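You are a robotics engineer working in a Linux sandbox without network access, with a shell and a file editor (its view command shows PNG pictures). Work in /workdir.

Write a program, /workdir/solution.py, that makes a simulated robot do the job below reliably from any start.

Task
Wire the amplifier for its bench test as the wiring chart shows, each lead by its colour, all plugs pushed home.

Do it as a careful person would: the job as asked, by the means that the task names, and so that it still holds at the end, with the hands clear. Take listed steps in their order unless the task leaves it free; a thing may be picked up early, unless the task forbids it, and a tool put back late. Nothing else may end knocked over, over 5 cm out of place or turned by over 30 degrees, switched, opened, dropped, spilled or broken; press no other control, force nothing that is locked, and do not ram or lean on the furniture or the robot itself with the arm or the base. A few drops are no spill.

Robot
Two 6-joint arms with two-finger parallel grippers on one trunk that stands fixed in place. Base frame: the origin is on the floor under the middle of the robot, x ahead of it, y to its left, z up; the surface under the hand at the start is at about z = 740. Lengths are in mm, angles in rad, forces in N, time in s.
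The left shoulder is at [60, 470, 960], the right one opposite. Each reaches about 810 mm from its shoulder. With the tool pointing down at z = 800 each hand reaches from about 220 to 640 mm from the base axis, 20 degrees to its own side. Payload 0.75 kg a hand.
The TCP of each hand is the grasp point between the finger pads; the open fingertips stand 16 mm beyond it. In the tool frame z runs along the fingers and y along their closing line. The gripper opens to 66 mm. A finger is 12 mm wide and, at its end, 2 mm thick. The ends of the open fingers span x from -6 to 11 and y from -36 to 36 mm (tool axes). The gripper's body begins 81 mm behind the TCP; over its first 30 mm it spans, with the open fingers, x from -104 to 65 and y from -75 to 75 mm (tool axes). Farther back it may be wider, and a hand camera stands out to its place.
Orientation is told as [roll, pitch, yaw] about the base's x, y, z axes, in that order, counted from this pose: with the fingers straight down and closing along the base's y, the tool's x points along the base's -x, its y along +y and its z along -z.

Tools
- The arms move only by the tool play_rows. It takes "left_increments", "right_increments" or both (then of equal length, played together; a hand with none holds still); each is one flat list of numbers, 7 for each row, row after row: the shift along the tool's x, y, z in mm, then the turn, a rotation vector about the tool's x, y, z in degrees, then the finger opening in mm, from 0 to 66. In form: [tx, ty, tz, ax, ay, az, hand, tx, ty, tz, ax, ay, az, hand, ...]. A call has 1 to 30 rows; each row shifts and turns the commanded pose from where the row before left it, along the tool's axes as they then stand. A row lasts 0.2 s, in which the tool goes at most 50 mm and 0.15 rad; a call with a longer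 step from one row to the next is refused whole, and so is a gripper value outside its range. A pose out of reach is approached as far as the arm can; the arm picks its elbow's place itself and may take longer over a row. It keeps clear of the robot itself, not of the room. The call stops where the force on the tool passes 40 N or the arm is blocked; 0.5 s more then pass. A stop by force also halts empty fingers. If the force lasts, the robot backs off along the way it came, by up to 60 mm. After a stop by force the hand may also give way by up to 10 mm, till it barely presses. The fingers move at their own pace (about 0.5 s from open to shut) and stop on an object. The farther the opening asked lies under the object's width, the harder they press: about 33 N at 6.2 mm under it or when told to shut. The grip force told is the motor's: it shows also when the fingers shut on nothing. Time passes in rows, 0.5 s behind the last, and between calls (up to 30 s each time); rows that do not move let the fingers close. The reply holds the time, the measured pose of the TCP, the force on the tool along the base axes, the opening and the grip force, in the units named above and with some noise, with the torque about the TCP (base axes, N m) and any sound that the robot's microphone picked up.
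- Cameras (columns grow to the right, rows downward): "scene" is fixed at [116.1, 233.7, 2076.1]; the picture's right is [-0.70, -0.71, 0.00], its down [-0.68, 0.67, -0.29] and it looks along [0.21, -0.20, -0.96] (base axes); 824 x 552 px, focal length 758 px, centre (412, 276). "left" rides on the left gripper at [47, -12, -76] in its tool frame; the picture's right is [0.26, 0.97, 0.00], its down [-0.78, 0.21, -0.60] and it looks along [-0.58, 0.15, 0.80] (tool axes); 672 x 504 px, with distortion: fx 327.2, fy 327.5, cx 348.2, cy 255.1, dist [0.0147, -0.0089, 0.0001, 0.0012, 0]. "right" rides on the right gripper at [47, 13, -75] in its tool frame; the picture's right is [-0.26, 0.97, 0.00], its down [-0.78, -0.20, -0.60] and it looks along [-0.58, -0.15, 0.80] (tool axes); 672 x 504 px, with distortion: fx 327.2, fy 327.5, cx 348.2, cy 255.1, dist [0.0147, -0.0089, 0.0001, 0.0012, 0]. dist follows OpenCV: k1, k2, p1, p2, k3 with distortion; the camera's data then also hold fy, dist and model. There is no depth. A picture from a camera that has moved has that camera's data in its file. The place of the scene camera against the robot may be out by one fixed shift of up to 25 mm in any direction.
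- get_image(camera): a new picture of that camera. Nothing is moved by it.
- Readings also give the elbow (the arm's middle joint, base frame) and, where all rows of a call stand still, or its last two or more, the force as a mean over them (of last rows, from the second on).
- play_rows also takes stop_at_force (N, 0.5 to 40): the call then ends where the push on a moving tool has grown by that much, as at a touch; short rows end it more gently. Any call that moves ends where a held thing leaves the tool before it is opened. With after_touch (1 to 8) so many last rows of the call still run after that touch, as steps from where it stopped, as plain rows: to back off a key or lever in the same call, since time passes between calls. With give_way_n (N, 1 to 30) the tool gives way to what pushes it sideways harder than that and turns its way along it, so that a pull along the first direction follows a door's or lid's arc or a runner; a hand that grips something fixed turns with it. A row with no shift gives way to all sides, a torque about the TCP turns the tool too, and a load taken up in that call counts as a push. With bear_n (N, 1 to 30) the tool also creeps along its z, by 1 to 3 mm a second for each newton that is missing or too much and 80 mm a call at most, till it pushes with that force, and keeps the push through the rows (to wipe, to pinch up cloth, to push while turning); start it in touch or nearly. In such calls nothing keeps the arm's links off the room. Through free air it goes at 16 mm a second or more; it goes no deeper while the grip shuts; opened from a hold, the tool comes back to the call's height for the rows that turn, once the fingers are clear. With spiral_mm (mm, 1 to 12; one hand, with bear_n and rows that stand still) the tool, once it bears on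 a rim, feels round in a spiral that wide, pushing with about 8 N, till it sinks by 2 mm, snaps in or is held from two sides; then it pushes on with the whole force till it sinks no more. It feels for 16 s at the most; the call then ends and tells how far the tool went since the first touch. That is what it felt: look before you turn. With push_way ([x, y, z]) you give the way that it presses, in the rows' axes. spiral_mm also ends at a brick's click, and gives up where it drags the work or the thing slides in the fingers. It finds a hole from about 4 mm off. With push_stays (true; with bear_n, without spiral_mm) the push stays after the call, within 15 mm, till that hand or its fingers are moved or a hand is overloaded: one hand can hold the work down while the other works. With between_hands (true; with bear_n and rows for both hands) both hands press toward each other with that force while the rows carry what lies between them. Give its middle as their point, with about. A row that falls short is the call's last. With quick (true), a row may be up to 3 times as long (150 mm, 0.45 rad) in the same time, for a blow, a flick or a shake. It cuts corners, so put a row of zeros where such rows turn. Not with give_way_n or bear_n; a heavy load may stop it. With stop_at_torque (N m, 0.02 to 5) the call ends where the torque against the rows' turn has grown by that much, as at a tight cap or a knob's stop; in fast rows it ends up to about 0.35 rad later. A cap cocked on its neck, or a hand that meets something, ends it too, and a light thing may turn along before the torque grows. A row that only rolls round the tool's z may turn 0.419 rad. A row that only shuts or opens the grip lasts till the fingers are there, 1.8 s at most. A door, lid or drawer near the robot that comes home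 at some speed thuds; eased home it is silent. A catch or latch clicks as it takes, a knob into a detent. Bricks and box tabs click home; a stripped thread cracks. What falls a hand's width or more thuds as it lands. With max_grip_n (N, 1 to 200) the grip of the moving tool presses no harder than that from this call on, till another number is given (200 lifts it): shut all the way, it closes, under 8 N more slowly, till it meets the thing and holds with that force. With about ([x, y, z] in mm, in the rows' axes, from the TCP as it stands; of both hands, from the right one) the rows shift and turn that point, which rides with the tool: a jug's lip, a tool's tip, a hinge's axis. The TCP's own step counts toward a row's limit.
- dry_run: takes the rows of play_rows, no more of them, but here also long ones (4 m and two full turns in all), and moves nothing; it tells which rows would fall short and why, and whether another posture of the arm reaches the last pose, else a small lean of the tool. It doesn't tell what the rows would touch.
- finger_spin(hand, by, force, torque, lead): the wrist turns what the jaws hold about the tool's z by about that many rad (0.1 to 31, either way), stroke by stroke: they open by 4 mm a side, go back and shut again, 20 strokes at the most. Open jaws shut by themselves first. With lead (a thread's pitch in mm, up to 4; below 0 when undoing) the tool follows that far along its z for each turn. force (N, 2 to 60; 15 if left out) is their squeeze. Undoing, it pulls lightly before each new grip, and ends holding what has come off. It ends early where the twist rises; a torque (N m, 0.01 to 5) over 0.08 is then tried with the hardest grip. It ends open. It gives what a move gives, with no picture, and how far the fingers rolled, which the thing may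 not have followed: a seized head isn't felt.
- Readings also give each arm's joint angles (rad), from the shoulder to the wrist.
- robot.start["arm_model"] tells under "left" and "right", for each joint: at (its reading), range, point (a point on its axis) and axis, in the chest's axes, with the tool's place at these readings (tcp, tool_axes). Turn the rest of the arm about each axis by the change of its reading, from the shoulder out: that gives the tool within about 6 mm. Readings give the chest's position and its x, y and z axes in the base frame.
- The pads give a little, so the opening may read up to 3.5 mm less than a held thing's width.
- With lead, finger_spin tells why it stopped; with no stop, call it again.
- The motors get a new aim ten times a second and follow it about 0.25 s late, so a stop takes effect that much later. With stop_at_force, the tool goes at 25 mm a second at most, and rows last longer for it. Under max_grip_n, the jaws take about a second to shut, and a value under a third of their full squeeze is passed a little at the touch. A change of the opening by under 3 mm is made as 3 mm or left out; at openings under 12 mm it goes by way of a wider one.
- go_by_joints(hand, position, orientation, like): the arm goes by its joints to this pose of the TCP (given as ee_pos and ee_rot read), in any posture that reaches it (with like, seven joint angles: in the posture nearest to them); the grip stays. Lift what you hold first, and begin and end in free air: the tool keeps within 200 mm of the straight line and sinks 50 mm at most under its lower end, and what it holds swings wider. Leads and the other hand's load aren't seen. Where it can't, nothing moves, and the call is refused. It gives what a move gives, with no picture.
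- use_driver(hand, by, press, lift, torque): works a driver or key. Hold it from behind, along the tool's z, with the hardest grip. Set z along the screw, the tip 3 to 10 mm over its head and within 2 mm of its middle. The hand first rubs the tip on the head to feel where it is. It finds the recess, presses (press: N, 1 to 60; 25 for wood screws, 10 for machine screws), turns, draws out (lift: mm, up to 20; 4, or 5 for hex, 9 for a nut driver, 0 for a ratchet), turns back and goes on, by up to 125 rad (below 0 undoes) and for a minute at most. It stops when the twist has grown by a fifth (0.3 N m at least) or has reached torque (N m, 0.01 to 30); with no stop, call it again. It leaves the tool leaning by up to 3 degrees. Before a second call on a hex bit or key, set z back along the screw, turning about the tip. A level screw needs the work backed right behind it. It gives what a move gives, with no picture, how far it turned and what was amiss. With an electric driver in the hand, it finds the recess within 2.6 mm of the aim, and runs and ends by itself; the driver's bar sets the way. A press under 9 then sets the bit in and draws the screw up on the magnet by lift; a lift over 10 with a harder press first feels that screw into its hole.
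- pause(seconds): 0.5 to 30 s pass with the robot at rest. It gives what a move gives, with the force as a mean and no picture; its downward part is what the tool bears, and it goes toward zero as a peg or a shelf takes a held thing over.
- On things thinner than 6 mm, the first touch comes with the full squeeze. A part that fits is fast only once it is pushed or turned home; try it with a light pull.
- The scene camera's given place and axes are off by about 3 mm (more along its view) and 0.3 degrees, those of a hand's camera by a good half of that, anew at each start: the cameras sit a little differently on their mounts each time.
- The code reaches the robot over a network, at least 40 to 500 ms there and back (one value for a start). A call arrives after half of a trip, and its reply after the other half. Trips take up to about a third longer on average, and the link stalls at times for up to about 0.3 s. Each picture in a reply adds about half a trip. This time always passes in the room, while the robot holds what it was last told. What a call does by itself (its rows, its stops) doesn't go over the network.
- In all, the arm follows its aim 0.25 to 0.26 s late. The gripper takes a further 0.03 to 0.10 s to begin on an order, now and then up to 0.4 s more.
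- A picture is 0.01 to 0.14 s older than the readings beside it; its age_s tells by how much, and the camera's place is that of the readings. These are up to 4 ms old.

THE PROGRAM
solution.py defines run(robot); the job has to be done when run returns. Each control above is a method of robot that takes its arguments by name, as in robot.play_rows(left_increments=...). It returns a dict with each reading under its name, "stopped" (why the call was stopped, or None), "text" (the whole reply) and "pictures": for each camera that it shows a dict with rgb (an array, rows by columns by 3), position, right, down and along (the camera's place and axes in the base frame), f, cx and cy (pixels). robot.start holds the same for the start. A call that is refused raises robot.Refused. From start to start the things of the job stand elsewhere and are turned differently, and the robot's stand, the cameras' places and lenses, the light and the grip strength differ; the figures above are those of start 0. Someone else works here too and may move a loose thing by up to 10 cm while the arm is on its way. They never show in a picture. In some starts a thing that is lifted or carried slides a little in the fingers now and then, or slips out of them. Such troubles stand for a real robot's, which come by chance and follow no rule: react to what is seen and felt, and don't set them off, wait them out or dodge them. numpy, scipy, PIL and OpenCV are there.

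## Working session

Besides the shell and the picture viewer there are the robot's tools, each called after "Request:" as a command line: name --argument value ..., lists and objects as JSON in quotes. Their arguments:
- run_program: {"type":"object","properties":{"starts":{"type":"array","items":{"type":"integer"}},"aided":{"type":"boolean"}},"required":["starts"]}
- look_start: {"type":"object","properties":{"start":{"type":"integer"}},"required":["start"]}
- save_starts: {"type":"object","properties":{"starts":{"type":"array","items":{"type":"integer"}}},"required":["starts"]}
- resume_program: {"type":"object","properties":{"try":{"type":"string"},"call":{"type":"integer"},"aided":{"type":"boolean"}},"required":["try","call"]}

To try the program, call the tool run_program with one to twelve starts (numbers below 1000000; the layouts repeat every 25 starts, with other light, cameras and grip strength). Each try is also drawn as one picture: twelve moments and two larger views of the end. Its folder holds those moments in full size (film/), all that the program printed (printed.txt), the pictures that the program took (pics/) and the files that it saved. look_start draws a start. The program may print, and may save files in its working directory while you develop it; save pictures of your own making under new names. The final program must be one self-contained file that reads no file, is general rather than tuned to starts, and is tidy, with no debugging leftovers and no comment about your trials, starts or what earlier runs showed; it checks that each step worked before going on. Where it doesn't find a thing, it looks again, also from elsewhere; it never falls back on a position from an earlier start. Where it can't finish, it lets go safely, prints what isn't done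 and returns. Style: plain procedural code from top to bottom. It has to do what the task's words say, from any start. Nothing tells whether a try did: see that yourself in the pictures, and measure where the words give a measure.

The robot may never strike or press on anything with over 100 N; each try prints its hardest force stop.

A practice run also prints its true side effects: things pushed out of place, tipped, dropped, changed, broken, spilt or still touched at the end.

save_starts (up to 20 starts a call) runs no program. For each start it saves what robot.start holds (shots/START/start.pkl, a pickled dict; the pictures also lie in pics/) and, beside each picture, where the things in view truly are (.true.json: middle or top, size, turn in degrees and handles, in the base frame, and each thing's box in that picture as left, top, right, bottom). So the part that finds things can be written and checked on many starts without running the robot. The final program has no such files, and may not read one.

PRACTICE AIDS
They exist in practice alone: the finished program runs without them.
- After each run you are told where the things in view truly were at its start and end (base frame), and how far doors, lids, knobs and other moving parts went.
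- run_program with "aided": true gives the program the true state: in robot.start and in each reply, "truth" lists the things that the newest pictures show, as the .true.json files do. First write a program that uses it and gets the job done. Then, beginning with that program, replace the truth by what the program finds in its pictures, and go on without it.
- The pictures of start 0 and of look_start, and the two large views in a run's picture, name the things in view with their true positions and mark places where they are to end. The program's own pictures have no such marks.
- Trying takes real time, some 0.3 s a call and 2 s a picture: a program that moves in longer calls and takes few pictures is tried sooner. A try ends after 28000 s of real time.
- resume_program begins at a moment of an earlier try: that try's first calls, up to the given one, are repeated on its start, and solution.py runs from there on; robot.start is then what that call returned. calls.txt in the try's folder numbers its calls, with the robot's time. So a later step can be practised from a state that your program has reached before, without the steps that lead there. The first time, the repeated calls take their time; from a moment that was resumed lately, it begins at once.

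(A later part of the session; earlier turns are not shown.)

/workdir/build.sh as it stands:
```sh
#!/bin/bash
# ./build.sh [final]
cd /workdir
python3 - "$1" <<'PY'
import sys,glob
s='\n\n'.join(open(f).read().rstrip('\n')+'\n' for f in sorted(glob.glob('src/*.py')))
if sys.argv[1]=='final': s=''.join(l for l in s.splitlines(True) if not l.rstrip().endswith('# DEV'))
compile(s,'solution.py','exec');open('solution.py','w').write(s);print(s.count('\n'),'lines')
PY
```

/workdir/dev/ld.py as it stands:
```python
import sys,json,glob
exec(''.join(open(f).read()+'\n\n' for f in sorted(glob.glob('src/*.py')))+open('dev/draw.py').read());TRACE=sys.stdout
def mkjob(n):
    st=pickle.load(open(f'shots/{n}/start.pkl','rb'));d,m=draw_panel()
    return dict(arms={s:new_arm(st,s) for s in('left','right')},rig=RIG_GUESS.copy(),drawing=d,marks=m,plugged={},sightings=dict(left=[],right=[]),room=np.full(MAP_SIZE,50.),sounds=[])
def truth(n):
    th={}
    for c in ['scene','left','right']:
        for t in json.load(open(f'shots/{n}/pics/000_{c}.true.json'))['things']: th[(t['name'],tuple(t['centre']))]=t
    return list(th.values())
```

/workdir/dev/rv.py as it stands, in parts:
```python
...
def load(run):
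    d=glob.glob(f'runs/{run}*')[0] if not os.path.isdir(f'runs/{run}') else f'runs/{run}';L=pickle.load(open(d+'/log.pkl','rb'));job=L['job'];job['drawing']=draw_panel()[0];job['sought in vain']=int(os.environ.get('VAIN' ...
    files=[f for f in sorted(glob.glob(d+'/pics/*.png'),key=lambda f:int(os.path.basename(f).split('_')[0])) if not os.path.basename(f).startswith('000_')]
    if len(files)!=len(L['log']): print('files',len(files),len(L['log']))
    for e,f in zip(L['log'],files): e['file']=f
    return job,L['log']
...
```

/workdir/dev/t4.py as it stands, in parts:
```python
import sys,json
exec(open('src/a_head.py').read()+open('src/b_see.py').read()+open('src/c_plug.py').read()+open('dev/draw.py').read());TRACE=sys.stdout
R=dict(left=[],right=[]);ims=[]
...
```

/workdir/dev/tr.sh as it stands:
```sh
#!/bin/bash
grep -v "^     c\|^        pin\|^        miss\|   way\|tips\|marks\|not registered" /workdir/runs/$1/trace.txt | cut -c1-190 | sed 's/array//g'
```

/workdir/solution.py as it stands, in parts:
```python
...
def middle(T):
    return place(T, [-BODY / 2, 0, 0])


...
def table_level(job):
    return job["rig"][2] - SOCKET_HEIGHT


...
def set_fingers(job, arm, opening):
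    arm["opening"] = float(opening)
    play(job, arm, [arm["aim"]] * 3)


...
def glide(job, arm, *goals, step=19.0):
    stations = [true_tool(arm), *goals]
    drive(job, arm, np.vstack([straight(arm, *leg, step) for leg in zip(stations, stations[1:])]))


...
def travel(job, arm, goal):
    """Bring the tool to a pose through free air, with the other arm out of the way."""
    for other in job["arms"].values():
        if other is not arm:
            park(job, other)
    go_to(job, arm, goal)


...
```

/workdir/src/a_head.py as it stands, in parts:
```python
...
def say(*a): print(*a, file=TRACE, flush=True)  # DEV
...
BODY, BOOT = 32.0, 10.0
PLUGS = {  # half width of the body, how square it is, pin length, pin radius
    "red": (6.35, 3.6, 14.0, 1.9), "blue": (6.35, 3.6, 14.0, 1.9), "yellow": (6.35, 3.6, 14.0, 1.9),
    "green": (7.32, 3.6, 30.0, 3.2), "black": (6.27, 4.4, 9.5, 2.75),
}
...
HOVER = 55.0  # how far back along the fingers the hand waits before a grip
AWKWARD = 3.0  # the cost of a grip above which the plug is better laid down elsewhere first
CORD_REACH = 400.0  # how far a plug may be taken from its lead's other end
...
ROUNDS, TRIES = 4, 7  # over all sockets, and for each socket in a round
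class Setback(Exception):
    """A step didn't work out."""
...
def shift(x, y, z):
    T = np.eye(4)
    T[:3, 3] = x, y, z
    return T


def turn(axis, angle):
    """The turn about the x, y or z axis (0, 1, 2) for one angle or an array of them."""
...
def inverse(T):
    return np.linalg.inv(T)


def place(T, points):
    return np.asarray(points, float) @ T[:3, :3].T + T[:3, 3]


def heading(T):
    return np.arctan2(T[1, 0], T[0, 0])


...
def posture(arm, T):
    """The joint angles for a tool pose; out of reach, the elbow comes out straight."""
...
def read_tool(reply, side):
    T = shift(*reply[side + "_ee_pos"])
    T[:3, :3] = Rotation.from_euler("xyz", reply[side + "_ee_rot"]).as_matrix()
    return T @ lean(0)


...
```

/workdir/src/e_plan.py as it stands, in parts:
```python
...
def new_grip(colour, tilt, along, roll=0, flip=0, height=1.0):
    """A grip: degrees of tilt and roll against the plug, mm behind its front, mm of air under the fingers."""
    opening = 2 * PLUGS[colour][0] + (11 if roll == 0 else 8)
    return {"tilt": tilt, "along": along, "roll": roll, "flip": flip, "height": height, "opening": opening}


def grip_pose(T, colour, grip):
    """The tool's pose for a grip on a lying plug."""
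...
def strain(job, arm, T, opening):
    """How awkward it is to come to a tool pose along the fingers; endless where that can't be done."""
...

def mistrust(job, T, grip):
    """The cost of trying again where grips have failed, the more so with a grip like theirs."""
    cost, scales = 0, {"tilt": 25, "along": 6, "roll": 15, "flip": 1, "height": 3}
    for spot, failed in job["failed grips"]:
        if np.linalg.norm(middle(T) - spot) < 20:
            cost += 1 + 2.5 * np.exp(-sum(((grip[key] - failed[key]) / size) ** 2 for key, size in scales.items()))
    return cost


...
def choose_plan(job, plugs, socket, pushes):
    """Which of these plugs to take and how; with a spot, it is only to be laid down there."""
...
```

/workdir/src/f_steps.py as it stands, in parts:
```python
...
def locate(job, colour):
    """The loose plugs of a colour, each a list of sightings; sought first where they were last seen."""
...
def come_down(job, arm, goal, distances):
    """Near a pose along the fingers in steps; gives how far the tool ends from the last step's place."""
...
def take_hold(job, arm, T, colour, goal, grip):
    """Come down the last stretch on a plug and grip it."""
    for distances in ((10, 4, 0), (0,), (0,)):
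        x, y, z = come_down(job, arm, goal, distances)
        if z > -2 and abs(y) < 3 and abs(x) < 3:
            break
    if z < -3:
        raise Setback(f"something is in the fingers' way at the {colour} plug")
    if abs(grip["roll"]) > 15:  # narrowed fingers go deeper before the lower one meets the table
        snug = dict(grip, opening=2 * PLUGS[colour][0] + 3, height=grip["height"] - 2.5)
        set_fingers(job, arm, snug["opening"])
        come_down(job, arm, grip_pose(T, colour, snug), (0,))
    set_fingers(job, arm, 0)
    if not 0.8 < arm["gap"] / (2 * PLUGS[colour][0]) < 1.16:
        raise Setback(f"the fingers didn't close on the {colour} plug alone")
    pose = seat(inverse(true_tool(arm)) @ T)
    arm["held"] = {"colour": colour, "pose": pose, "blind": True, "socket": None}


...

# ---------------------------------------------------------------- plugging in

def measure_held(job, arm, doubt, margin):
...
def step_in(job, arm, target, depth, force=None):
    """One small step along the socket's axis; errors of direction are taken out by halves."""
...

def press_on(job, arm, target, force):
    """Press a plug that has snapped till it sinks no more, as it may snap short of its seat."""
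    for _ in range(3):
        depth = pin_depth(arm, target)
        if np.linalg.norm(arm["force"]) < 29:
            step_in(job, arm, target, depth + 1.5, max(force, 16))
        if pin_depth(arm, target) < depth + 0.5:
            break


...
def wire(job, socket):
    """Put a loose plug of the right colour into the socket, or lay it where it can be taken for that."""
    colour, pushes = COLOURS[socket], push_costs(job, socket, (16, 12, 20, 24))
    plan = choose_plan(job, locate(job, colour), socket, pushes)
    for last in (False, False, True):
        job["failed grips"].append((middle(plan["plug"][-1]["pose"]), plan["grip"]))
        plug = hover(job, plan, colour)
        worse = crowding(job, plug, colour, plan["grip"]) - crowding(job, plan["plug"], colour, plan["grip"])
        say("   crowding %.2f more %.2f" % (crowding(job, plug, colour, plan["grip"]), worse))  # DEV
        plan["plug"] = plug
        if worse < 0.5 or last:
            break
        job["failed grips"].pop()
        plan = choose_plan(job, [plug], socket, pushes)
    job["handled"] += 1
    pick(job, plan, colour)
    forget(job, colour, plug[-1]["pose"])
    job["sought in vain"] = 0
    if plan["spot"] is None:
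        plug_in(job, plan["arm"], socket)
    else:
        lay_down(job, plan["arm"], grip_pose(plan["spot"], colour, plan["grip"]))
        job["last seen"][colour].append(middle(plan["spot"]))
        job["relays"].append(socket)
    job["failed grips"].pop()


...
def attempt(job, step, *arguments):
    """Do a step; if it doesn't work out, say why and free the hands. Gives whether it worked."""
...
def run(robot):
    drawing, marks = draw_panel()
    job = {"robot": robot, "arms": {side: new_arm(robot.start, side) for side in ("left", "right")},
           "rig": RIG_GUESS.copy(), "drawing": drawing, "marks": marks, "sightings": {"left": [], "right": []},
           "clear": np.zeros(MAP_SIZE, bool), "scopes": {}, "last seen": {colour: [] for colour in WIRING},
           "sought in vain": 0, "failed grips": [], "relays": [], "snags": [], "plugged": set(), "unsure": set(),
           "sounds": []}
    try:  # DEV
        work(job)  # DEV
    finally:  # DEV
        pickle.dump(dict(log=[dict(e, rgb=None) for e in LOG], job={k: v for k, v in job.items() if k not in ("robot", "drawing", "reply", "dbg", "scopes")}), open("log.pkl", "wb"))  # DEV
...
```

```bash
cd /workdir && dev/tr.sh 020_start82 | awk '/PIC 68 /{f=1} f' | head -230 | cut -c1-200
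```

```text
   PIC 68 scan
   found black []
   PIC 69 scan
   found black [([ 328.2, -242.8,  749.1,   79.2]), ([ 345.1, -238.1,  748. ,   81.8])]
== direct black battery OUT 5.19 ('right', {'tilt': 20, 'along': 16, 'roll': 10, 'flip': 0, 'height': 1.0, 'opening': 20.54}, 'crowd 3.65')
== relay 3.19 ('right', {'tilt': 10, 'along': 16, 'roll': 26, 'flip': 0, 'height': 1.0, 'opening': 20.54}, ([ 300. , -180. ,  748. ,  111.8]), 'crowd 0.30')
   PIC 70 hover black
!! setback the black plug isn't where it was
   PIC 71 scan
   found black [([ 344.3, -245.5,  745.8,   80.9]), ([ 327.9, -244.2,  747.2,   78.8])]
== direct black battery OUT 5.51 ('right', {'tilt': 30, 'along': 16, 'roll': 10, 'flip': 0, 'height': 1.0, 'opening': 20.54}, 'crowd 2.25')
== relay 4.23 ('right', {'tilt': -10, 'along': 16, 'roll': -26, 'flip': 1, 'height': 1.0, 'opening': 20.54}, ([ 300. , -180. ,  745.8,  110.9]), 'crowd 0.00')
   PIC 72 hover black
!! setback the black plug isn't where it was
   PIC 73 scan
   found black [([ 344.5, -245.4,  746.1,   81.4]), ([ 328.2, -243.6,  747.5,   78.3])]
== direct black battery OUT 6.33 ('right', {'tilt': 25, 'along': 20, 'roll': 10, 'flip': 0, 'height': 1.0, 'opening': 20.54}, 'crowd 2.25')
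== relay 5.44 ('right', {'tilt': 10, 'along': 8, 'roll': 20, 'flip': 0, 'height': 1.0, 'opening': 20.54}, ([ 300. , -180. ,  746.1,  111.4]), 'crowd 0.30')
   PIC 74 hover black
   hover [-0.2  0.7  3.7  4.6 -8.8 -1.6]
   crowding 5.23 more 4.93
== direct black battery OUT 8.99 ('right', {'tilt': 20, 'along': 16, 'roll': 0, 'flip': 0, 'height': 1.0, 'opening': 23.54}, 'crowd 5.68')
== relay 8.67 ('right', {'tilt': 30, 'along': 8, 'roll': -32, 'flip': 1, 'height': 4.5, 'opening': 20.54}, ([ 270. , -270. ,  747.2,  110.7]), 'crowd 0.73')
   PIC 75 hover black
!! setback the black plug isn't where it was
   PIC 76 scan
   found black [([ 344.8, -245.3,  745.7,   80.9]), ([ 328.4, -243.9,  747. ,   78.7])]
== direct black battery OUT 7.52 ('right', {'tilt': 25, 'along': 20, 'roll': 10, 'flip': 0, 'height': 1.0, 'opening': 20.54}, 'crowd 2.44')
== relay 6.45 ('right', {'tilt': 10, 'along': 8, 'roll': 20, 'flip': 0, 'height': 1.0, 'opening': 20.54}, ([ 300. , -180. ,  745.7,  110.9]), 'crowd 0.30')
   PIC 77 hover black
   hover [ 4.4  0.6  1.8 -7.4 -0.4  4.9]
   crowding 4.78 more 4.48
== direct black battery OUT 9.91 ('right', {'tilt': 20, 'along': 16, 'roll': 0, 'flip': 0, 'height': 1.0, 'opening': 23.54}, 'crowd 5.66')
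== relay 9.51 ('right', {'tilt': 0, 'along': 8, 'roll': 32, 'flip': 0, 'height': 4.5, 'opening': 20.54}, ([ 270. , -270. ,  747.7,  115.7]), 'crowd 1.45')
   PIC 78 hover black
!! setback the black plug isn't where it was
   PIC 79 scan
   found black [([ 344.4, -245.7,  746.1,   80.9]), ([ 328.3, -244. ,  747. ,   78.5])]
== direct black battery OUT 8.48 ('right', {'tilt': 20, 'along': 20, 'roll': 10, 'flip': 0, 'height': 1.0, 'opening': 20.54}, 'crowd 2.44')
== relay 7.46 ('right', {'tilt': 20, 'along': 25, 'roll': 20, 'flip': 0, 'height': 1.0, 'opening': 20.54}, ([ 330. , -150. ,  746.1,  110.9]), 'crowd 0.30')
   PIC 80 hover black
   hover [ 1.8  1.6  2.6  3.3 -2.1 -0. ]
   crowding 5.51 more 5.20
== direct black battery OUT 10.91 ('right', {'tilt': 20, 'along': 16, 'roll': 0, 'flip': 0, 'height': 1.0, 'opening': 23.54}, 'crowd 5.53')
== relay 8.22 ('right', {'tilt': -10, 'along': 8, 'roll': 26, 'flip': 0, 'height': 1.0, 'opening': 20.54}, ([ 270. , -270. ,  747.8,  111.1]), 'crowd 0.15')
   PIC 81 hover black
   hover [-1.7 -1.  -1.  10.   0.4 -0. ]
   crowding 5.50 more 5.35
== direct black battery OUT 11.03 ('right', {'tilt': 20, 'along': 16, 'roll': 0, 'flip': 0, 'height': 1.0, 'opening': 23.54}, 'crowd 5.66')
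== relay 11.61 ('right', {'tilt': -10, 'along': 16, 'roll': 0, 'flip': 0, 'height': 1.0, 'opening': 23.54}, ([ 360. , -150. ,  746.9,  111.1]), 'crowd 5.69')
   PIC 82 hover black
   hover [-0.6 14.6 -1.  -1.1  1.5 -2.6]
   crowding 5.56 more -0.13
   off [-1.1 -0.7 -1.2]
   PIC 83 near black
   near [-0.  -0.  -2.2 -4.6  1.  -0.2] agree 0.85 [ 328.1 -243.6  745.8] [-1.4 -0.5]
   off [  0.   -1.8 -11.3]
   off [ -0.4  -2.2 -11.2]
!! setback stopped in row 2 (right hand): the force on the tool passed its limit at 44 N (the readings are from after the stop); the commanded pose is now the measured one
   off [ 1.   0.1 -0.2]
   PIC 84 scan
   found black [([ 346.8, -238.6,  746.6,   83.2]), ([ 329.8, -244.4,  746.6,   77. ]), ([ 324.4, -252.8,  746.7,  133.5])]
== direct black battery OUT 6.66 ('right', {'tilt': 20, 'along': 16, 'roll': 0, 'flip': 0, 'height': 1.0, 'opening': 23.54}, 'crowd 5.85')
== relay 8.32 ('right', {'tilt': 0, 'along': 16, 'roll': 12, 'flip': 0, 'height': 1.0, 'opening': 20.54}, ([ 390. , -360. ,  746.7,  133.5]), 'crowd 5.82')
   PIC 85 hover black
!! setback the black plug isn't where it was
   PIC 86 scan
   found black [([ 339.5, -235.2,  746. ,   70.7]), ([ 342.7, -255.7,  746.6, -113.7])]
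== direct black battery OUT 10.51 ('right', {'tilt': 20, 'along': 20, 'roll': -10, 'flip': 0, 'height': 1.0, 'opening': 20.54}, 'crowd 2.44')
== relay 9.81 ('right', {'tilt': 0, 'along': 25, 'roll': -26, 'flip': 0, 'height': 1.0, 'opening': 20.54}, ([ 390. , -390. ,  746.6, -113.7]), 'crowd 0.00')
   PIC 87 hover black
!! setback the black plug isn't where it was
   PIC 88 scan
   found black [([ 346.4, -244.3,  746. ,   80.6]), ([ 329.6, -244.2,  747.5,   77.8])]
== direct black DC 10.11 ('right', {'tilt': 35, 'along': 16, 'roll': 10, 'flip': 0, 'height': 1.0, 'opening': 20.54}, 'crowd 2.04')
== relay 9.77 ('right', {'tilt': -10, 'along': 25, 'roll': 20, 'flip': 0, 'height': 1.0, 'opening': 20.54}, ([ 390. , -390. ,  746. ,   80.6]), 'crowd 0.30')
   PIC 89 hover black
   hover [ 7.5  0.6 -2.5 17.  -0.4  1.8]
   crowding 4.98 more 4.67
== direct black DC 11.42 ('right', {'tilt': 20, 'along': 12, 'roll': 10, 'flip': 0, 'height': 1.0, 'opening': 20.54}, 'crowd 2.62')
== relay 10.02 ('right', {'tilt': 30, 'along': 8, 'roll': 20, 'flip': 0, 'height': 1.0, 'opening': 20.54}, ([ 390. , -390. ,  743.3,   82.5]), 'crowd 0.30')
   PIC 90 hover black
   hover [-3.8  2.7 -0.5 -6.5 -3.9 -1.4]
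   crowding 4.89 more 4.58
== direct black DC 13.18 ('right', {'tilt': 30, 'along': 16, 'roll': 0, 'flip': 0, 'height': 1.0, 'opening': 23.54}, 'crowd 5.72')
== relay 12.95 ('right', {'tilt': 0, 'along': 8, 'roll': -32, 'flip': 1, 'height': 4.5, 'opening': 20.54}, ([ 390. , -390. ,  742.3,   80.6]), 'crowd 0.69')
   PIC 91 hover black
!! setback the black plug isn't where it was
   PIC 92 scan
   found black [([ 345.5, -244.7,  746.2,   80.9]), ([ 329.2, -244.8,  746.4,   77.3])]
== direct black DC 11.29 ('right', {'tilt': 30, 'along': 20, 'roll': 10, 'flip': 0, 'height': 1.0, 'opening': 20.54}, 'crowd 2.25')
== relay 10.78 ('right', {'tilt': 10, 'along': 25, 'roll': 20, 'flip': 0, 'height': 1.0, 'opening': 20.54}, ([ 390. , -390. ,  746.2,   80.9]), 'crowd 0.30')
   PIC 93 hover black
   hover [  4.7  -0.4  -0.9 -11.    0.    4.1]
   crowding 5.29 more 4.99
== direct black DC 13.77 ('right', {'tilt': 35, 'along': 16, 'roll': 0, 'flip': 0, 'height': 1.0, 'opening': 23.54}, 'crowd 5.39')
== relay 11.33 ('right', {'tilt': 20, 'along': 8, 'roll': 26, 'flip': 0, 'height': 1.0, 'opening': 20.54}, ([ 390. , -390. ,  745.6,   84.9]), 'crowd 0.00')
   PIC 94 hover black
   hover [-8.2 -3.5  5.  25.9 -3.9 -4.3]
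   crowding 5.03 more 5.03
== direct black DC 14.06 ('right', {'tilt': 30, 'along': 16, 'roll': 0, 'flip': 0, 'height': 1.0, 'opening': 23.54}, 'crowd 5.68')
== relay 15.54 ('right', {'tilt': 0, 'along': 8, 'roll': 12, 'flip': 0, 'height': 1.0, 'opening': 20.54}, ([ 420. , -390. ,  750.4,   80.9]), 'crowd 5.43')
   PIC 95 hover black
   hover [ 3.5  2.3 -5.4 -4.1  3.2  0.2]
   crowding 5.56 more 0.13
   off [0.6 1.  0.6]
   PIC 96 near black
   near [ 0.2  0.4  0.1 -1.7  0.8 -0.1] agree 0.70 [ 345.2 -244.   746.8] [-0.8  2.6]
   off [-1.7 -2.1 -5.4]
   off [-1.8 -2.6 -5. ]
   off [-1.7 -2.4 -4.4]
!! setback something is in the fingers' way at the black plug
   PIC 97 scan
   found black [([ 346.1, -244.6,  746.3,   80.7]), ([ 329.6, -244.5,  746.9,   76.7])]
== direct black DC 12.30 ('right', {'tilt': 30, 'along': 20, 'roll': 10, 'flip': 0, 'height': 1.0, 'opening': 20.54}, 'crowd 2.25')
== relay 11.78 ('right', {'tilt': 10, 'along': 25, 'roll': 20, 'flip': 0, 'height': 1.0, 'opening': 20.54}, ([ 390. , -390. ,  746.3,   80.7]), 'crowd 0.30')
   PIC 98 hover black
!! setback the black plug isn't where it was
   PIC 99 scan
   found black [([ 322.6, -246.4,  746. ,   94. ]), ([ 342.1, -256. ,  746.7, -114.6])]
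== direct black DC 8.04 ('right', {'tilt': 30, 'along': 20, 'roll': 0, 'flip': 0, 'height': 1.0, 'opening': 23.54}, 'crowd 5.67')
== relay 9.36 ('right', {'tilt': -10, 'along': 25, 'roll': 0, 'flip': 0, 'height': 1.0, 'opening': 23.54}, ([ 420., -390.,  746.,   94.]), 'crowd 5.56')
   PIC 100 hover black
!! setback the black plug isn't where it was
   PIC 101 scan
   found black [([ 329.5, -244.4,  747.4,   76.3]), ([ 342.7, -255.7,  746.6, -114.7])]
== direct black DC 14.11 ('right', {'tilt': 30, 'along': 16, 'roll': -10, 'flip': 0, 'height': 1.0, 'opening': 20.54}, 'crowd 2.04')
== relay 13.72 ('right', {'tilt': 10, 'along': 8, 'roll': -20, 'flip': 0, 'height': 1.0, 'opening': 20.54}, ([ 390. , -390. ,  746.6, -114.7]), 'crowd 0.30')
   PIC 102 hover black
!! setback the black plug isn't where it was
   PIC 103 scan
   found black [([ 347.2, -238.7,  746.7,   83. ]), ([ 324. , -250.9,  746.8,  128.9])]
== direct black DC 12.08 ('right', {'tilt': 30, 'along': 16, 'roll': 0, 'flip': 0, 'height': 1.0, 'opening': 23.54}, 'crowd 5.89')
== relay 13.68 ('right', {'tilt': -10, 'along': 16, 'roll': -12, 'flip': 1, 'height': 1.0, 'opening': 20.54}, ([ 390. , -390. ,  746.8,  128.9]), 'crowd 5.84')
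   PIC 104 hover black
!! setback the black plug isn't where it was
   PIC 105 scan
   found black [([ 346.5, -244. ,  745.9,   80.8]), ([ 329.8, -242.9,  747. ,   76.8])]
== direct black DC 14.43 ('right', {'tilt': 35, 'along': 16, 'roll': 10, 'flip': 0, 'height': 1.0, 'opening': 20.54}, 'crowd 2.25')
== relay 14.21 ('right', {'tilt': 40, 'along': 8, 'roll': 20, 'flip': 0, 'height': 1.0, 'opening': 20.54}, ([ 420. , -390. ,  745.9,   80.8]), 'crowd 0.30')
   PIC 106 hover black
   hover [ 2.5  2.9 -0.7 17.   0.8  1.4]
   crowding 4.73 more 4.43
== direct black DC 17.24 ('right', {'tilt': 35, 'along': 16, 'roll': 0, 'flip': 0, 'height': 1.0, 'opening': 23.54}, 'crowd 5.72')
== relay 17.22 ('right', {'tilt': 30, 'along': 8, 'roll': 32, 'flip': 0, 'height': 4.5, 'opening': 20.54}, ([ 390. , -390. ,  744.9,   82.1]), 'crowd 1.10')
   PIC 107 hover black
   hover [-10.4  -4.    8.  -21.9   4.4   1.3]
   crowding 2.28 more 1.18
== direct black DC 17.18 ('right', {'tilt': 35, 'along': 16, 'roll': 0, 'flip': 0, 'height': 1.0, 'opening': 23.54}, 'crowd 5.72')
== relay 17.75 ('right', {'tilt': -10, 'along': 8, 'roll': 32, 'flip': 0, 'height': 1.0, 'opening': 20.54}, ([ 390. , -360. ,  753.9,  112.9]), 'crowd 2.04')
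   PIC 108 hover black
!! setback the black plug isn't where it was
   PIC 109 inspect tester A
   in socket tester A [ 0.3 -0.4 -1.2] agree 1.00
   in socket tester REF [ 0.6 -0.4 -0. ] agree 1.00
   in socket tester B [ 0.8 -0.8  0.1] agree 0.88
   PIC 110 inspect CH1
   in socket CH1 [ 0.3 -0.  -0.8] agree 1.00
   in socket CH3 [ 0.2 -0.3 -0.1] agree 1.00
   PIC 111 inspect REF
   in socket REF [ 0.3 -0.5 -0.7] agree 1.00
   in socket DC [0. 0. 0.] agree 0.00
   in socket TRIG [ 0.3 -0.6 -0.5] agree 0.96
   PIC 112 inspect DC
   in socket DC [0. 0. 0.] agree 0.00
   in socket trigger OUT [ 0.2 -0.4  0.1] agree 0.87
   PIC 113 inspect DC
   in socket DC [0. 0. 0.] agree 0.00
   PIC 114 inspect DC
   in socket DC [0. 0. 0.] agree 0.00
   PIC 115 inspect DC
   in socket DC [-0.  0.  0.] agree 0.00
   PIC 116 scan
   found black [([ 346.4, -244.7,  746.2,   80.8]), ([ 329.6, -244.7,  747. ,   76.9])]
== direct black DC 15.80 ('right', {'tilt': 35, 'along': 16, 'roll': 10, 'flip': 0, 'height': 1.0, 'opening': 20.54}, 'crowd 2.62')
== relay 15.29 ('right', {'tilt': 30, 'along': 16, 'roll': 12, 'flip': 0, 'height': 4.5, 'opening': 20.54}, ([ 420. , -390. ,  746.2,   80.8]), 'crowd 0.30')
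   PIC 117 hover black
   hover [ 0.9  1.9 -0.2 13.   0.4  1. ]
   crowding 5.49 more 5.18
== direct black DC 18.24 ('right', {'tilt': 30, 'along': 16, 'roll': 0, 'flip': 0, 'height': 1.0, 'opening': 23.54}, 'crowd 5.71')
== relay 17.98 ('right', {'tilt': -10, 'along': 16, 'roll': 32, 'flip': 0, 'height': 4.5, 'opening': 20.54}, ([ 360. , -390. ,  745.8,   81.7]), 'crowd 0.87')
   PIC 118 hover black
   hover [-3.2 -4.2  5.   1.   2.   0.1]
   crowding 4.56 more 3.69
== direct black DC 18.20 ('right', {'tilt': 35, 'along': 16, 'roll': 0, 'flip': 0, 'height': 1.0, 'opening': 23.54}, 'crowd 5.74')
== relay 19.92 ('right', {'tilt': -10, 'along': 25, 'roll': 0, 'flip': 0, 'height': 1.0, 'opening': 23.54}, ([ 420. , -390. ,  751.2,   81.9]), 'crowd 5.75')
   PIC 119 hover black
   hover [ 2.7  3.7 -4.1 -1.5 -2.5 -0.5]
   crowding 5.76 more 0.01
   off [0.4 0.7 0.1]
   PIC 120 near black
   near [-0.  -0.6 -0.1 -3.8  1.7 -0.4] agree 0.85 [ 345.7 -244.3  746.9] [-1.6 -2.1]
   off [-1.4 -4.5 -6.9]
   off [-1.7 -4.3 -6.7]
   off [-1.8 -3.7 -6.6]
!! setback something is in the fingers' way at the black plug
   PIC 121 scan
   found black [([ 351.1, -250.4,  746.7,   76.1]), ([ 324.6, -240.9,  748.1,   77.9])]
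== direct black DC 10.95 ('right', {'tilt': 35, 'along': 16, 'roll': 10, 'flip': 0, 'height': 1.0, 'opening': 20.54}, 'crowd 3.75')
== relay 11.07 ('right', {'tilt': -10, 'along': 16, 'roll': -26, 'flip': 0, 'height': 1.0, 'opening': 20.54}, ([360. , -90. , 748.1, 107.9]), 'crowd 1.79')
   PIC 122 hover black
!! setback the black plug isn't where it was
   PIC 123 scan
   found black [([ 351. , -250.6,  746.5,   76.9]), ([ 324.2, -241. ,  748.5,   78.7])]
== direct black DC 11.82 ('right', {'tilt': 30, 'along': 16, 'roll': 0, 'flip': 0, 'height': 1.0, 'opening': 23.54}, 'crowd 3.94')
== relay 12.70 ('right', {'tilt': -10, 'along': 16, 'roll': -26, 'flip': 0, 'height': 4.5, 'opening': 20.54}, ([ 390. , -120. ,  748.5,   78.7]), 'crowd 1.02')
   PIC 124 hover black
!! setback the black plug isn't where it was
   PIC 125 scan
   found black [([ 350.7, -250.7,  746.8,   76.6]), ([ 324.3, -241.3,  747.7,   78.4])]
== direct black DC 13.12 ('right', {'tilt': 30, 'along': 12, 'roll': 0, 'flip': 0, 'height': 1.0, 'opening': 23.54}, 'crowd 3.74')
== relay 13.81 ('right', {'tilt': -10, 'along': 8, 'roll': 0, 'flip': 0, 'height': 1.0, 'opening': 23.54}, ([ 420. , -390. ,  747.7,   78.4]), 'crowd 3.47')
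   PIC 126 hover black
   hover [-0.   2.2  1.8 11.9 -2.5  3.5]
   crowding 3.13 more -0.34
   off [ 1.  -0.7 -0.8]
   PIC 127 near black
   near [ 0.7  0.3  0.8 -2.2 -0.2 -0.1] agree 0.89 [ 323.3 -240.4  749.7] [ 2.8 18.5]
   off [-0.7  0.2  0.1]
   crossed
   off [-0.1  0.5 -0. ]
   PIC 128 scan
   found black [([ 316.3, -301.1,  745.9,   89.3])]
   PIC 129 scan
   found black [([ 316.5, -300.2,  746.1,   88.9]), ([ 424.5, -374.9,  746.7,   32.7])]
== direct black DC 1.70 ('right', {'tilt': 20, 'along': 16, 'roll': 10, 'flip': 0, 'height': 1.0, 'opening': 20.54}, 'crowd 0.00')
   PIC 130 hover black
   hover [0.  0.5 0.2 4.4 0.7 0.3]
   crowding 0.00 more 0.00
   off [-0.4  0.9 -0.4]
```

```bash
cd /workdir && python3 dev/rv.py 020_start82 15,69,70,72,74,75,81,82,83 0 && cp v/a.png v/b.png; python3 dev/rv.py 020_start82 15,69,70,71,72,74,75,77,78,81,82,83 200
```

```text
(no output)
```

View /workdir/v/b.png

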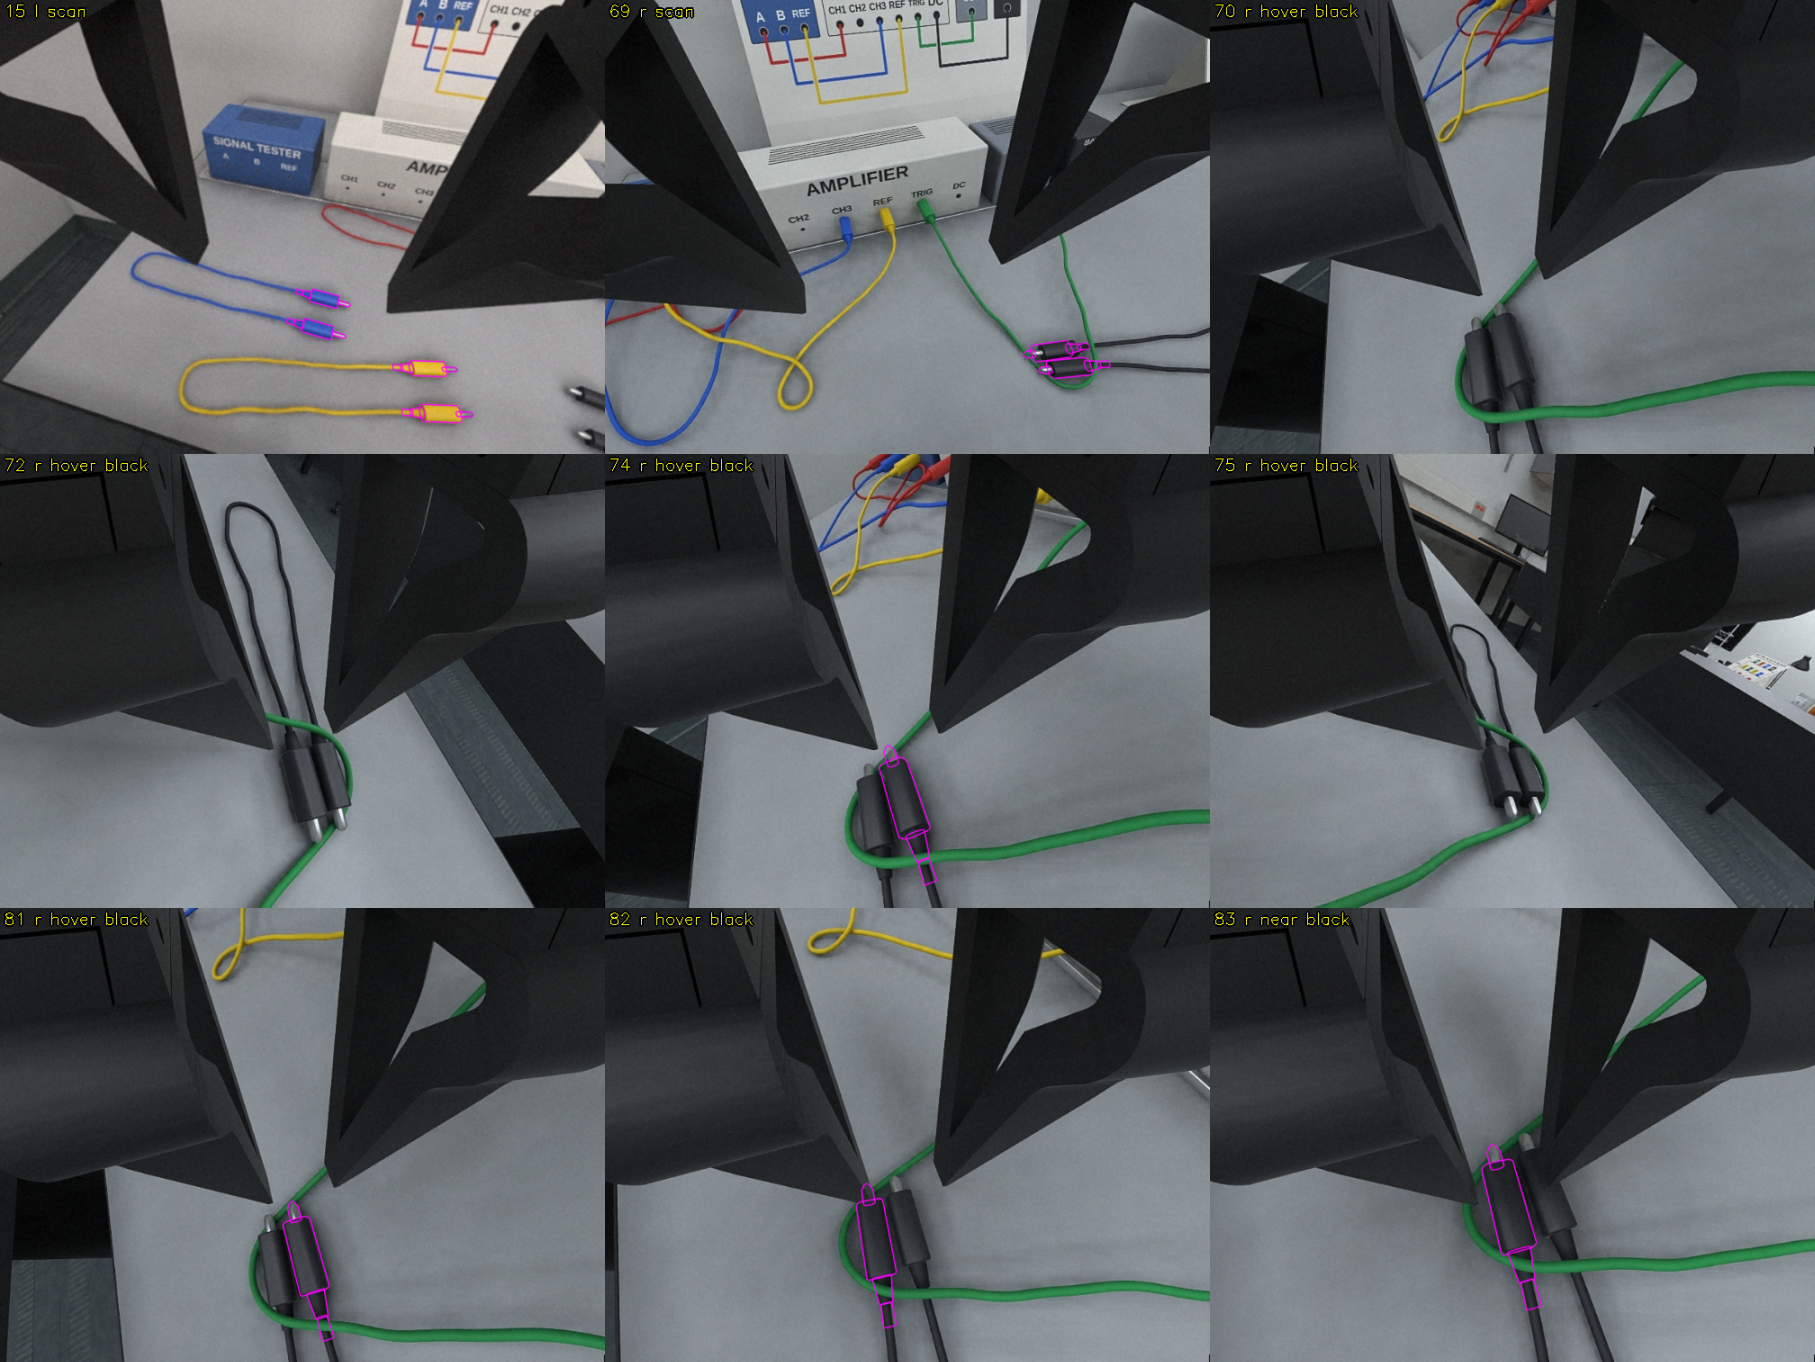

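```bash
cd /workdir && cat dev/mk_snag.py; grep -n -B3 "PIC 68 " runs/020_start82/trace.txt | cut -c1-200; grep -n "get_image" runs/020_start82/calls.txt | sed -n 66,72p; python3 - <<'PY'
import glob,re,numpy as np
Z=[]
for d in sorted(glob.glob('runs/01[459]*')+glob.glob('runs/020*')):
    L=[l for l in open(d+'/trace.txt') if l.startswith(('   off','   near','!!','   PIC'))]
    for i,l in enumerate(L):
        if l.startswith('   near'):
            zs=[];j=i+1
            while j<len(L) and L[j].startswith('   off') and len(zs)<3: zs.append(float(L[j].split('[')[1].split(']')[0].split()[2]));j+=1
            if zs: Z.append((zs,L[j][:40].strip() if j<len(L) else '',d))
print(len(Z))
for z in sorted(Z,key=lambda z:z[0][0])[:25]: print(z)
PY
```

```text
import pickle,base64,numpy as np,os
os.system('./build.sh')
L=pickle.load(open('/workdir/runs/015_start23/log.pkl','rb'))
j=L['job'];e=L['log'][79]
d=dict(rig=j['rig'],sightings=j['sightings'],arms=j['arms'],plugged=e['plugged'],T=e['fit'][1],sounds=[])
s=open('/workdir/solution.py').read()
s+='''

import base64
DATA = pickle.loads(base64.b64decode(%r))
def new_arm(start, side):
    arm = DATA["arms"][side]
    tool = read_tool(start, side)
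    arm.update(aim=tool, q=posture(arm, tool), gap=start[side + "_finger_gap"], adrift=True, caught=False, held=None)
    arm["taken at"] = None
    return arm
def work(job):
    job.update(rig=DATA["rig"], sightings=DATA["sightings"], plugged=DATA["plugged"], handled=0)
    job["arms"]["left"]["parked"] = True
    arm, T = job["arms"]["right"], DATA["T"]
    arm["opening"] = 0.0
    job["last seen"]["blue"] = [middle(T)]
    grip = new_grip("blue", -10, 25, 12)
    def first(job):
        arm["aim"] = forward(arm, arm["q"] + np.array([-5, -5, -15, 5, 2, -8]) / 1000); arm["adrift"] = False
        arm["held"] = {"colour": "blue", "pose": seat(inverse(true_tool(arm)) @ T), "blind": True, "socket": None}
        arm["taken at"] = true_tool(arm)
        job["failed grips"].append((middle(T), grip))
        back = shift(*-40 * T[:2, 0], 5) @ grip_pose(T, "blue", grip)
        glide(job, arm, back, back @ shift(0, 0, -HOVER), step=12)
        laid = shift(360, -90, 0) @ turn(2, np.radians(30)) @ shift(*-middle(T)[:2], 0) @ T
        lay_down(job, arm, grip_pose(laid, "blue", grip))
    attempt(job, first)
    for _ in range(TRIES):
        if "CH3" not in job["plugged"]:
            attempt(job, wire, "CH3")
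    for arm in job["arms"].values():
        attempt(job, park, arm)
''' % base64.b64encode(pickle.dumps(d,protocol=4))
open('/workdir/solution.py','w').write(s)
1178-   way 0 straight 9
1179-     c349 r t=628 [ 250.8 -240.   983.7] q [ 94  -3 189 -10 118  95] lag [  5 -26  -5   0   9   8] F [6.9, 7.5, -0.1] gap 65.9  
1180-        miss [ 3.8 11.7  0.6 -2.7  3.3 10.2] [ 2 -2  1  2  2  2] sag [  0.3 -13.8 -13.9  -0.9   1.3   0.5] fr [ 3.5 13.7  7.9  1.8  6.   3.2]
1181:   PIC 68 scan
384:384 582.6 s get_image
390:390 590.1 s get_image
395:395 596.5 s get_image
418:418 628.2 s get_image
420:420 631.6 s get_image
422:422 639.6 s get_image
424:424 644.9 s get_image
667
([-14.7, -14.6, -14.5], "!! setback something is in the fingers'", 'runs/015_start22')
([-11.3, -11.2], '!! setback stopped in row 2 (right hand)', 'runs/020_start82')
([-9.7, -9.8, -9.9], "!! setback something is in the fingers'", 'runs/019_start37')
([-9.5, -9.3, -9.0], "!! setback something is in the fingers'", 'runs/019_start32')
([-7.2, -7.2, -7.1], "!! setback something is in the fingers'", 'runs/015_start17')
([-6.9, -6.7, -6.6], "!! setback something is in the fingers'", 'runs/020_start82')
([-5.4, -5.0, -4.4], "!! setback something is in the fingers'", 'runs/020_start82')
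([-4.5, -4.5], "!! setback something is in the fingers'", 'runs/014_start9')
([-3.6, -3.5], "!! setback something is in the fingers'", 'runs/014_start15')
([-3.0, -2.8, -2.4], 'PIC 27 scan', 'runs/014_start4')
([-2.8, -2.7, -2.2], 'PIC 66 held tester REF', 'runs/015_start22')
([-2.6, -1.8], 'PIC 22 held tester A', 'runs/014_start8')
([-2.5, -0.6, 1.0], 'PIC 60 scan', 'runs/014_start11')
([-2.5, 1.9], 'PIC 44 held CH3', 'runs/015_start33')
([-2.5, -2.3, -1.6], 'off [-0.6 -0.5 -0.2]', 'runs/020_start49')
([-2.2, -2.0, -5.2], 'PIC 74 scan', 'runs/014_start9')
([-2.1, -1.8], 'PIC 81 held DC', 'runs/020_start41')
([-2.0, -0.4], 'PIC 60 held tester B', 'runs/020_start39')
([-1.9, -0.2], 'PIC 25 held tester A', 'runs/020_start39')
([-1.8], 'PIC 58 held REF', 'runs/019_start48')
([-1.7, -1.7], 'PIC 38 scan', 'runs/014_start8')
([-1.6], 'PIC 57 held battery OUT', 'runs/020_start40')
([-1.5, -1.8], 'PIC 137 scan', 'runs/014_start15')
([-1.5, -0.4, -0.1], 'PIC 24 scan', 'runs/014_start7')
([-1.5], 'PIC 45 held TRIG', 'runs/015_start24')
```

```bash
cd /workdir && python3 - <<'PY'
p='src/f_steps.py';s=open(p).read()
s=s.replace('''        if z > -2 and abs(y) < 3 and abs(x) < 3:
            break''','''        if z < -4.5 or (z > -2 and abs(y) < 3 and abs(x) < 3):
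            break''')
s=s.replace('''def press_on(job, arm, target, force):''','''def press_on(job, arm, target):''')
s=s.replace('''        if np.linalg.norm(arm["force"]) < 29:
            step_in(job, arm, target, depth + 1.5, max(force, 16))''','''        if np.linalg.norm(arm["force"]) < 29:
            step_in(job, arm, target, depth + 1.5, 12.5)''')
s=s.replace("press_on(job, arm, target, force)","press_on(job, arm, target)")
s=s.replace('''# ---------------------------------------------------------------- plugging in
''','''def wedge_apart(job, colour, seam):
    """Part two plugs that lie side by side: set the shut fingers between them, and open them."""
    grips = [dict(new_grip(colour, tilt, BODY / 2, 0, flip, 2.0), opening=0) for tilt in (10, 25) for flip in (0, 1)]
    ways = itertools.product(job["arms"].values(), [grip_pose(seam, colour, grip) for grip in grips])
    arm, goal = min(ways, key=lambda way: strain(job, *way, PARTED))
    if strain(job, arm, goal, PARTED) == np.inf:
        raise Setback(f"the {colour} plugs can't be parted")
    arm["opening"] = 0.0
    travel(job, arm, goal @ shift(0, 0, -HOVER))
    for aside in (0, 3, -3):
        if come_down(job, arm, goal @ shift(0, aside, 0), (30, 16, 9, 4))[2] > -2.5:
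            come_down(job, arm, goal @ shift(0, aside, 0), (1,))
            set_fingers(job, arm, PARTED)
            break
    glide(job, arm, goal @ shift(0, 0, -HOVER))


# ---------------------------------------------------------------- plugging in
''')
s=s.replace('''    plan = choose_plan(job, locate(job, colour), socket, pushes)
''','''    plugs = locate(job, colour)
    seam = seam_between(job, plugs, colour)
    if seam is not None and job["wedged"].count(colour) < 3:
        say("== wedge", middle(seam), np.degrees(heading(seam)))  # DEV
        job["wedged"].append(colour)
        job["handled"] += 1
        return wedge_apart(job, colour, seam)
    plan = choose_plan(job, plugs, socket, pushes)
''')
s=s.replace('''"""Put a loose plug of the right colour into the socket, or lay it where it can be taken for that."""''','''"""Put a loose plug of the right colour into the socket, or move it so that it can be taken for that."""''')
s=s.replace('''"sought in vain": 0, "failed grips": [], "relays": [], "snags": [], "plugged": set(), "unsure": set(),
           "sounds": []}''','''"sought in vain": 0, "failed grips": [], "relays": [], "wedged": [], "snags": [],
           "plugged": set(), "unsure": set(), "sounds": []}''')
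open(p,'w').write(s)
p='src/e_plan.py';s=open(p).read()
s=s.replace('''def mistrust(job, T, grip):''','''def seam_between(job, plugs, colour):
    """The pose midway between two plugs that lie too close side by side for a finger, if there are such."""
    for T, other in itertools.combinations([plug[-1]["pose"] for plug in plugs], 2):
        level = turn(2, heading(T))
        along, aside, _ = place(inverse(level), middle(other) - middle(T))
        if abs(along) < 18 and 11 < abs(aside) < 2 * PLUGS[colour][0] + 8 and abs(T[:3, 0] @ other[:3, 0]) > 0.93:
            x, y, _ = (middle(T) + middle(other)) / 2
            return shift(x, y, table_level(job) + PLUGS[colour][0]) @ level @ shift(BODY / 2, 0, 0)
    return None


def mistrust(job, T, grip):''')
open(p,'w').write(s)
p='src/a_head.py';s=open(p).read()
s=s.replace('''AWKWARD = 3.0''','''PARTED = 36.0  # how far the fingers open between two plugs
AWKWARD = 3.0''')
open(p,'w').write(s)
PY
cat > dev/mk_res.py <<'PY'
# python3 dev/mk_res.py RUN PICINDEX socket,socket  -> solution.py that goes on from that moment
import pickle,base64,numpy as np,os,sys
os.system('./build.sh')
L=pickle.load(open(f'/workdir/runs/{sys.argv[1]}/log.pkl','rb'))
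j=L['job'];e=L['log'][int(sys.argv[2])]
seen={c:[] for c in ('red','blue','yellow','green','black')}
for x in L['log'][:17]:
    for c,T in x.get('fits',[]): seen[c]=[T[:3,3]]+seen[c][:1]
d=dict(rig=j['rig'],sightings=j['sightings'],arms=j['arms'],plugged=e['plugged'],seen=seen,side=e['side'])
s=open('/workdir/solution.py').read()
s+='''

import base64
DATA = pickle.loads(base64.b64decode(%r))
def new_arm(start, side):
    arm = DATA["arms"][side]
    tool = read_tool(start, side)
    arm.update(aim=tool, q=posture(arm, tool), gap=start[side + "_finger_gap"], adrift=True, caught=False, held=None, parked=side != DATA["side"])
    arm["taken at"] = None
    return arm
def work(job):
    job.update(rig=DATA["rig"], sightings=DATA["sightings"], plugged=DATA["plugged"], handled=0)
    job["last seen"] = DATA["seen"]
    for socket in %r:
        for _ in range(TRIES):
            if socket not in job["plugged"]:
                attempt(job, wire, socket)
    for arm in job["arms"].values():
        attempt(job, park, arm)
''' % (base64.b64encode(pickle.dumps(d,protocol=4)), sys.argv[3].split(','))
open('/workdir/solution.py','w').write(s)
PY
python3 dev/mk_res.py 020_start82 68 "battery OUT,DC"; sed -n 412,420p runs/020_start82/calls.txt | cut -c1-100; dev/tr.sh 019_start32 | grep -n -A1 "PIC 6[3-8] " | cut -c1-150; grep -n get_image runs/019_start32/calls.txt | sed -n 64,68p
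```

```text
1636 lines
412 618.1 s play_rows
413 619.3 s play_rows
414 620.6 s play_rows
415 623.1 s play_rows
416 624.7 s play_rows
417 627.9 s play_rows
418 628.2 s get_image
419 631.3 s play_rows
420 631.6 s get_image
208:   PIC 63 near green
209-   near [-0.1  0.   0.1  0.3 -0.2 -0.1] agree 0.98 [ 505.5 -301.8  748.4] [-0.8  0.1]
--
211:   PIC 64 held trigger OUT
212-   held [ 0.6 -0.3  0.5 -5.4 -0.8 -1.1] agree 0.75 first 0.75
--
214:   PIC 65 close trigger OUT
215-   held [-0. -0.  0.  0.  0.  0.] agree 0.74 first 0.74
--
218:   PIC 66 scan
219-   found black []
220:   PIC 67 scan
221-   found black []
222:   PIC 68 scan
223-   found black [([ 346.9, -230.3,  747.8,   81.3])]
357:357 526.1 s get_image
363:363 533.3 s get_image
368:368 539.5 s get_image
392:392 570.7 s get_image
394:394 573.5 s get_image
```

Request:
resume_program --try "020_start82" --call 417 --aided true

```text
start 82: the program ran to its end; ended at 902 s after 153 calls; force stops 1, the hardest at 40 N; side effects: none; picture: runs/021_start82/film.png
truly, at the start (base frame, mm): red lead middle [513.0, -50.0, 743.0]; red plug middle [483.0, -186.0, 746.0], turned -24.0 degrees; red plug middle [451.0, -165.0, 746.0], turned 137.0 degrees; blue lead middle [368.0, 157.0, 743.0]; blue plug middle [383.0, 20.0, 746.0], turned 169.0 degrees; blue plug middle [345.0, 21.0, 746.0], turned 8.0 degrees; yellow lead middle [286.0, 37.0, 743.0]; yellow plug middle [335.0, -92.0, 746.0], turned 23.0 degrees; yellow plug middle [298.0, -101.0, 746.0], turned 23.0 degrees; green lead middle [465.0, -446.0, 743.0]; green plug middle [524.0, -313.0, 747.0], turned -10.0 degrees; green plug middle [488.0, -302.0, 747.0], turned 157.0 degrees; black lead middle [306.0, -378.0, 743.0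]; black plug middle [346.0, -248.0, 746.0], turned 0.0 degrees; black plug middle [309.0, -242.0, 746.0], turned 160.0 degrees
truly, at the end (base frame, mm): red lead middle [505.0, 119.0, 755.0]; red plug middle [541.0, 20.0, 778.0], turned -91.0 degrees; red plug middle [541.0, 210.0, 778.0], turned -90.0 degrees; blue lead middle [445.0, 65.0, 764.0]; blue plug middle [541.0, 160.0, 778.0], turned 108.0 degrees; blue plug middle [541.0, -84.0, 778.0], turned -92.0 degrees; yellow lead middle [438.0, -12.0, 761.0]; yellow plug middle [541.0, -136.0, 778.0], turned 153.0 degrees; yellow plug middle [541.0, 110.0, 778.0], turned 82.0 degrees; green lead middle [367.0, -296.0, 749.0]; green plug middle [549.0, -340.0, 778.0], turned -90.0 degrees; green plug middle [335.0, -109.0, 747.0], turned -165.0 degrees; black lead middle [416.0, -343.0, 756.0]; black plug middle [538.0, -445.0, 777.0], turned -78.0 degrees; black plug middle [538.0, -240.0, 777.0], turned -81.0 degrees; finger link middle [369.0, -685.0, 778.0], turned 90.0 degrees
the black plug isn't where it was
the black plug isn't where it was
the black plug isn't where it was
stopped in row 3 (right hand): the force on the tool passed its limit at 40 N (the readings are from after the stop); the commanded pose is now the measured one
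```

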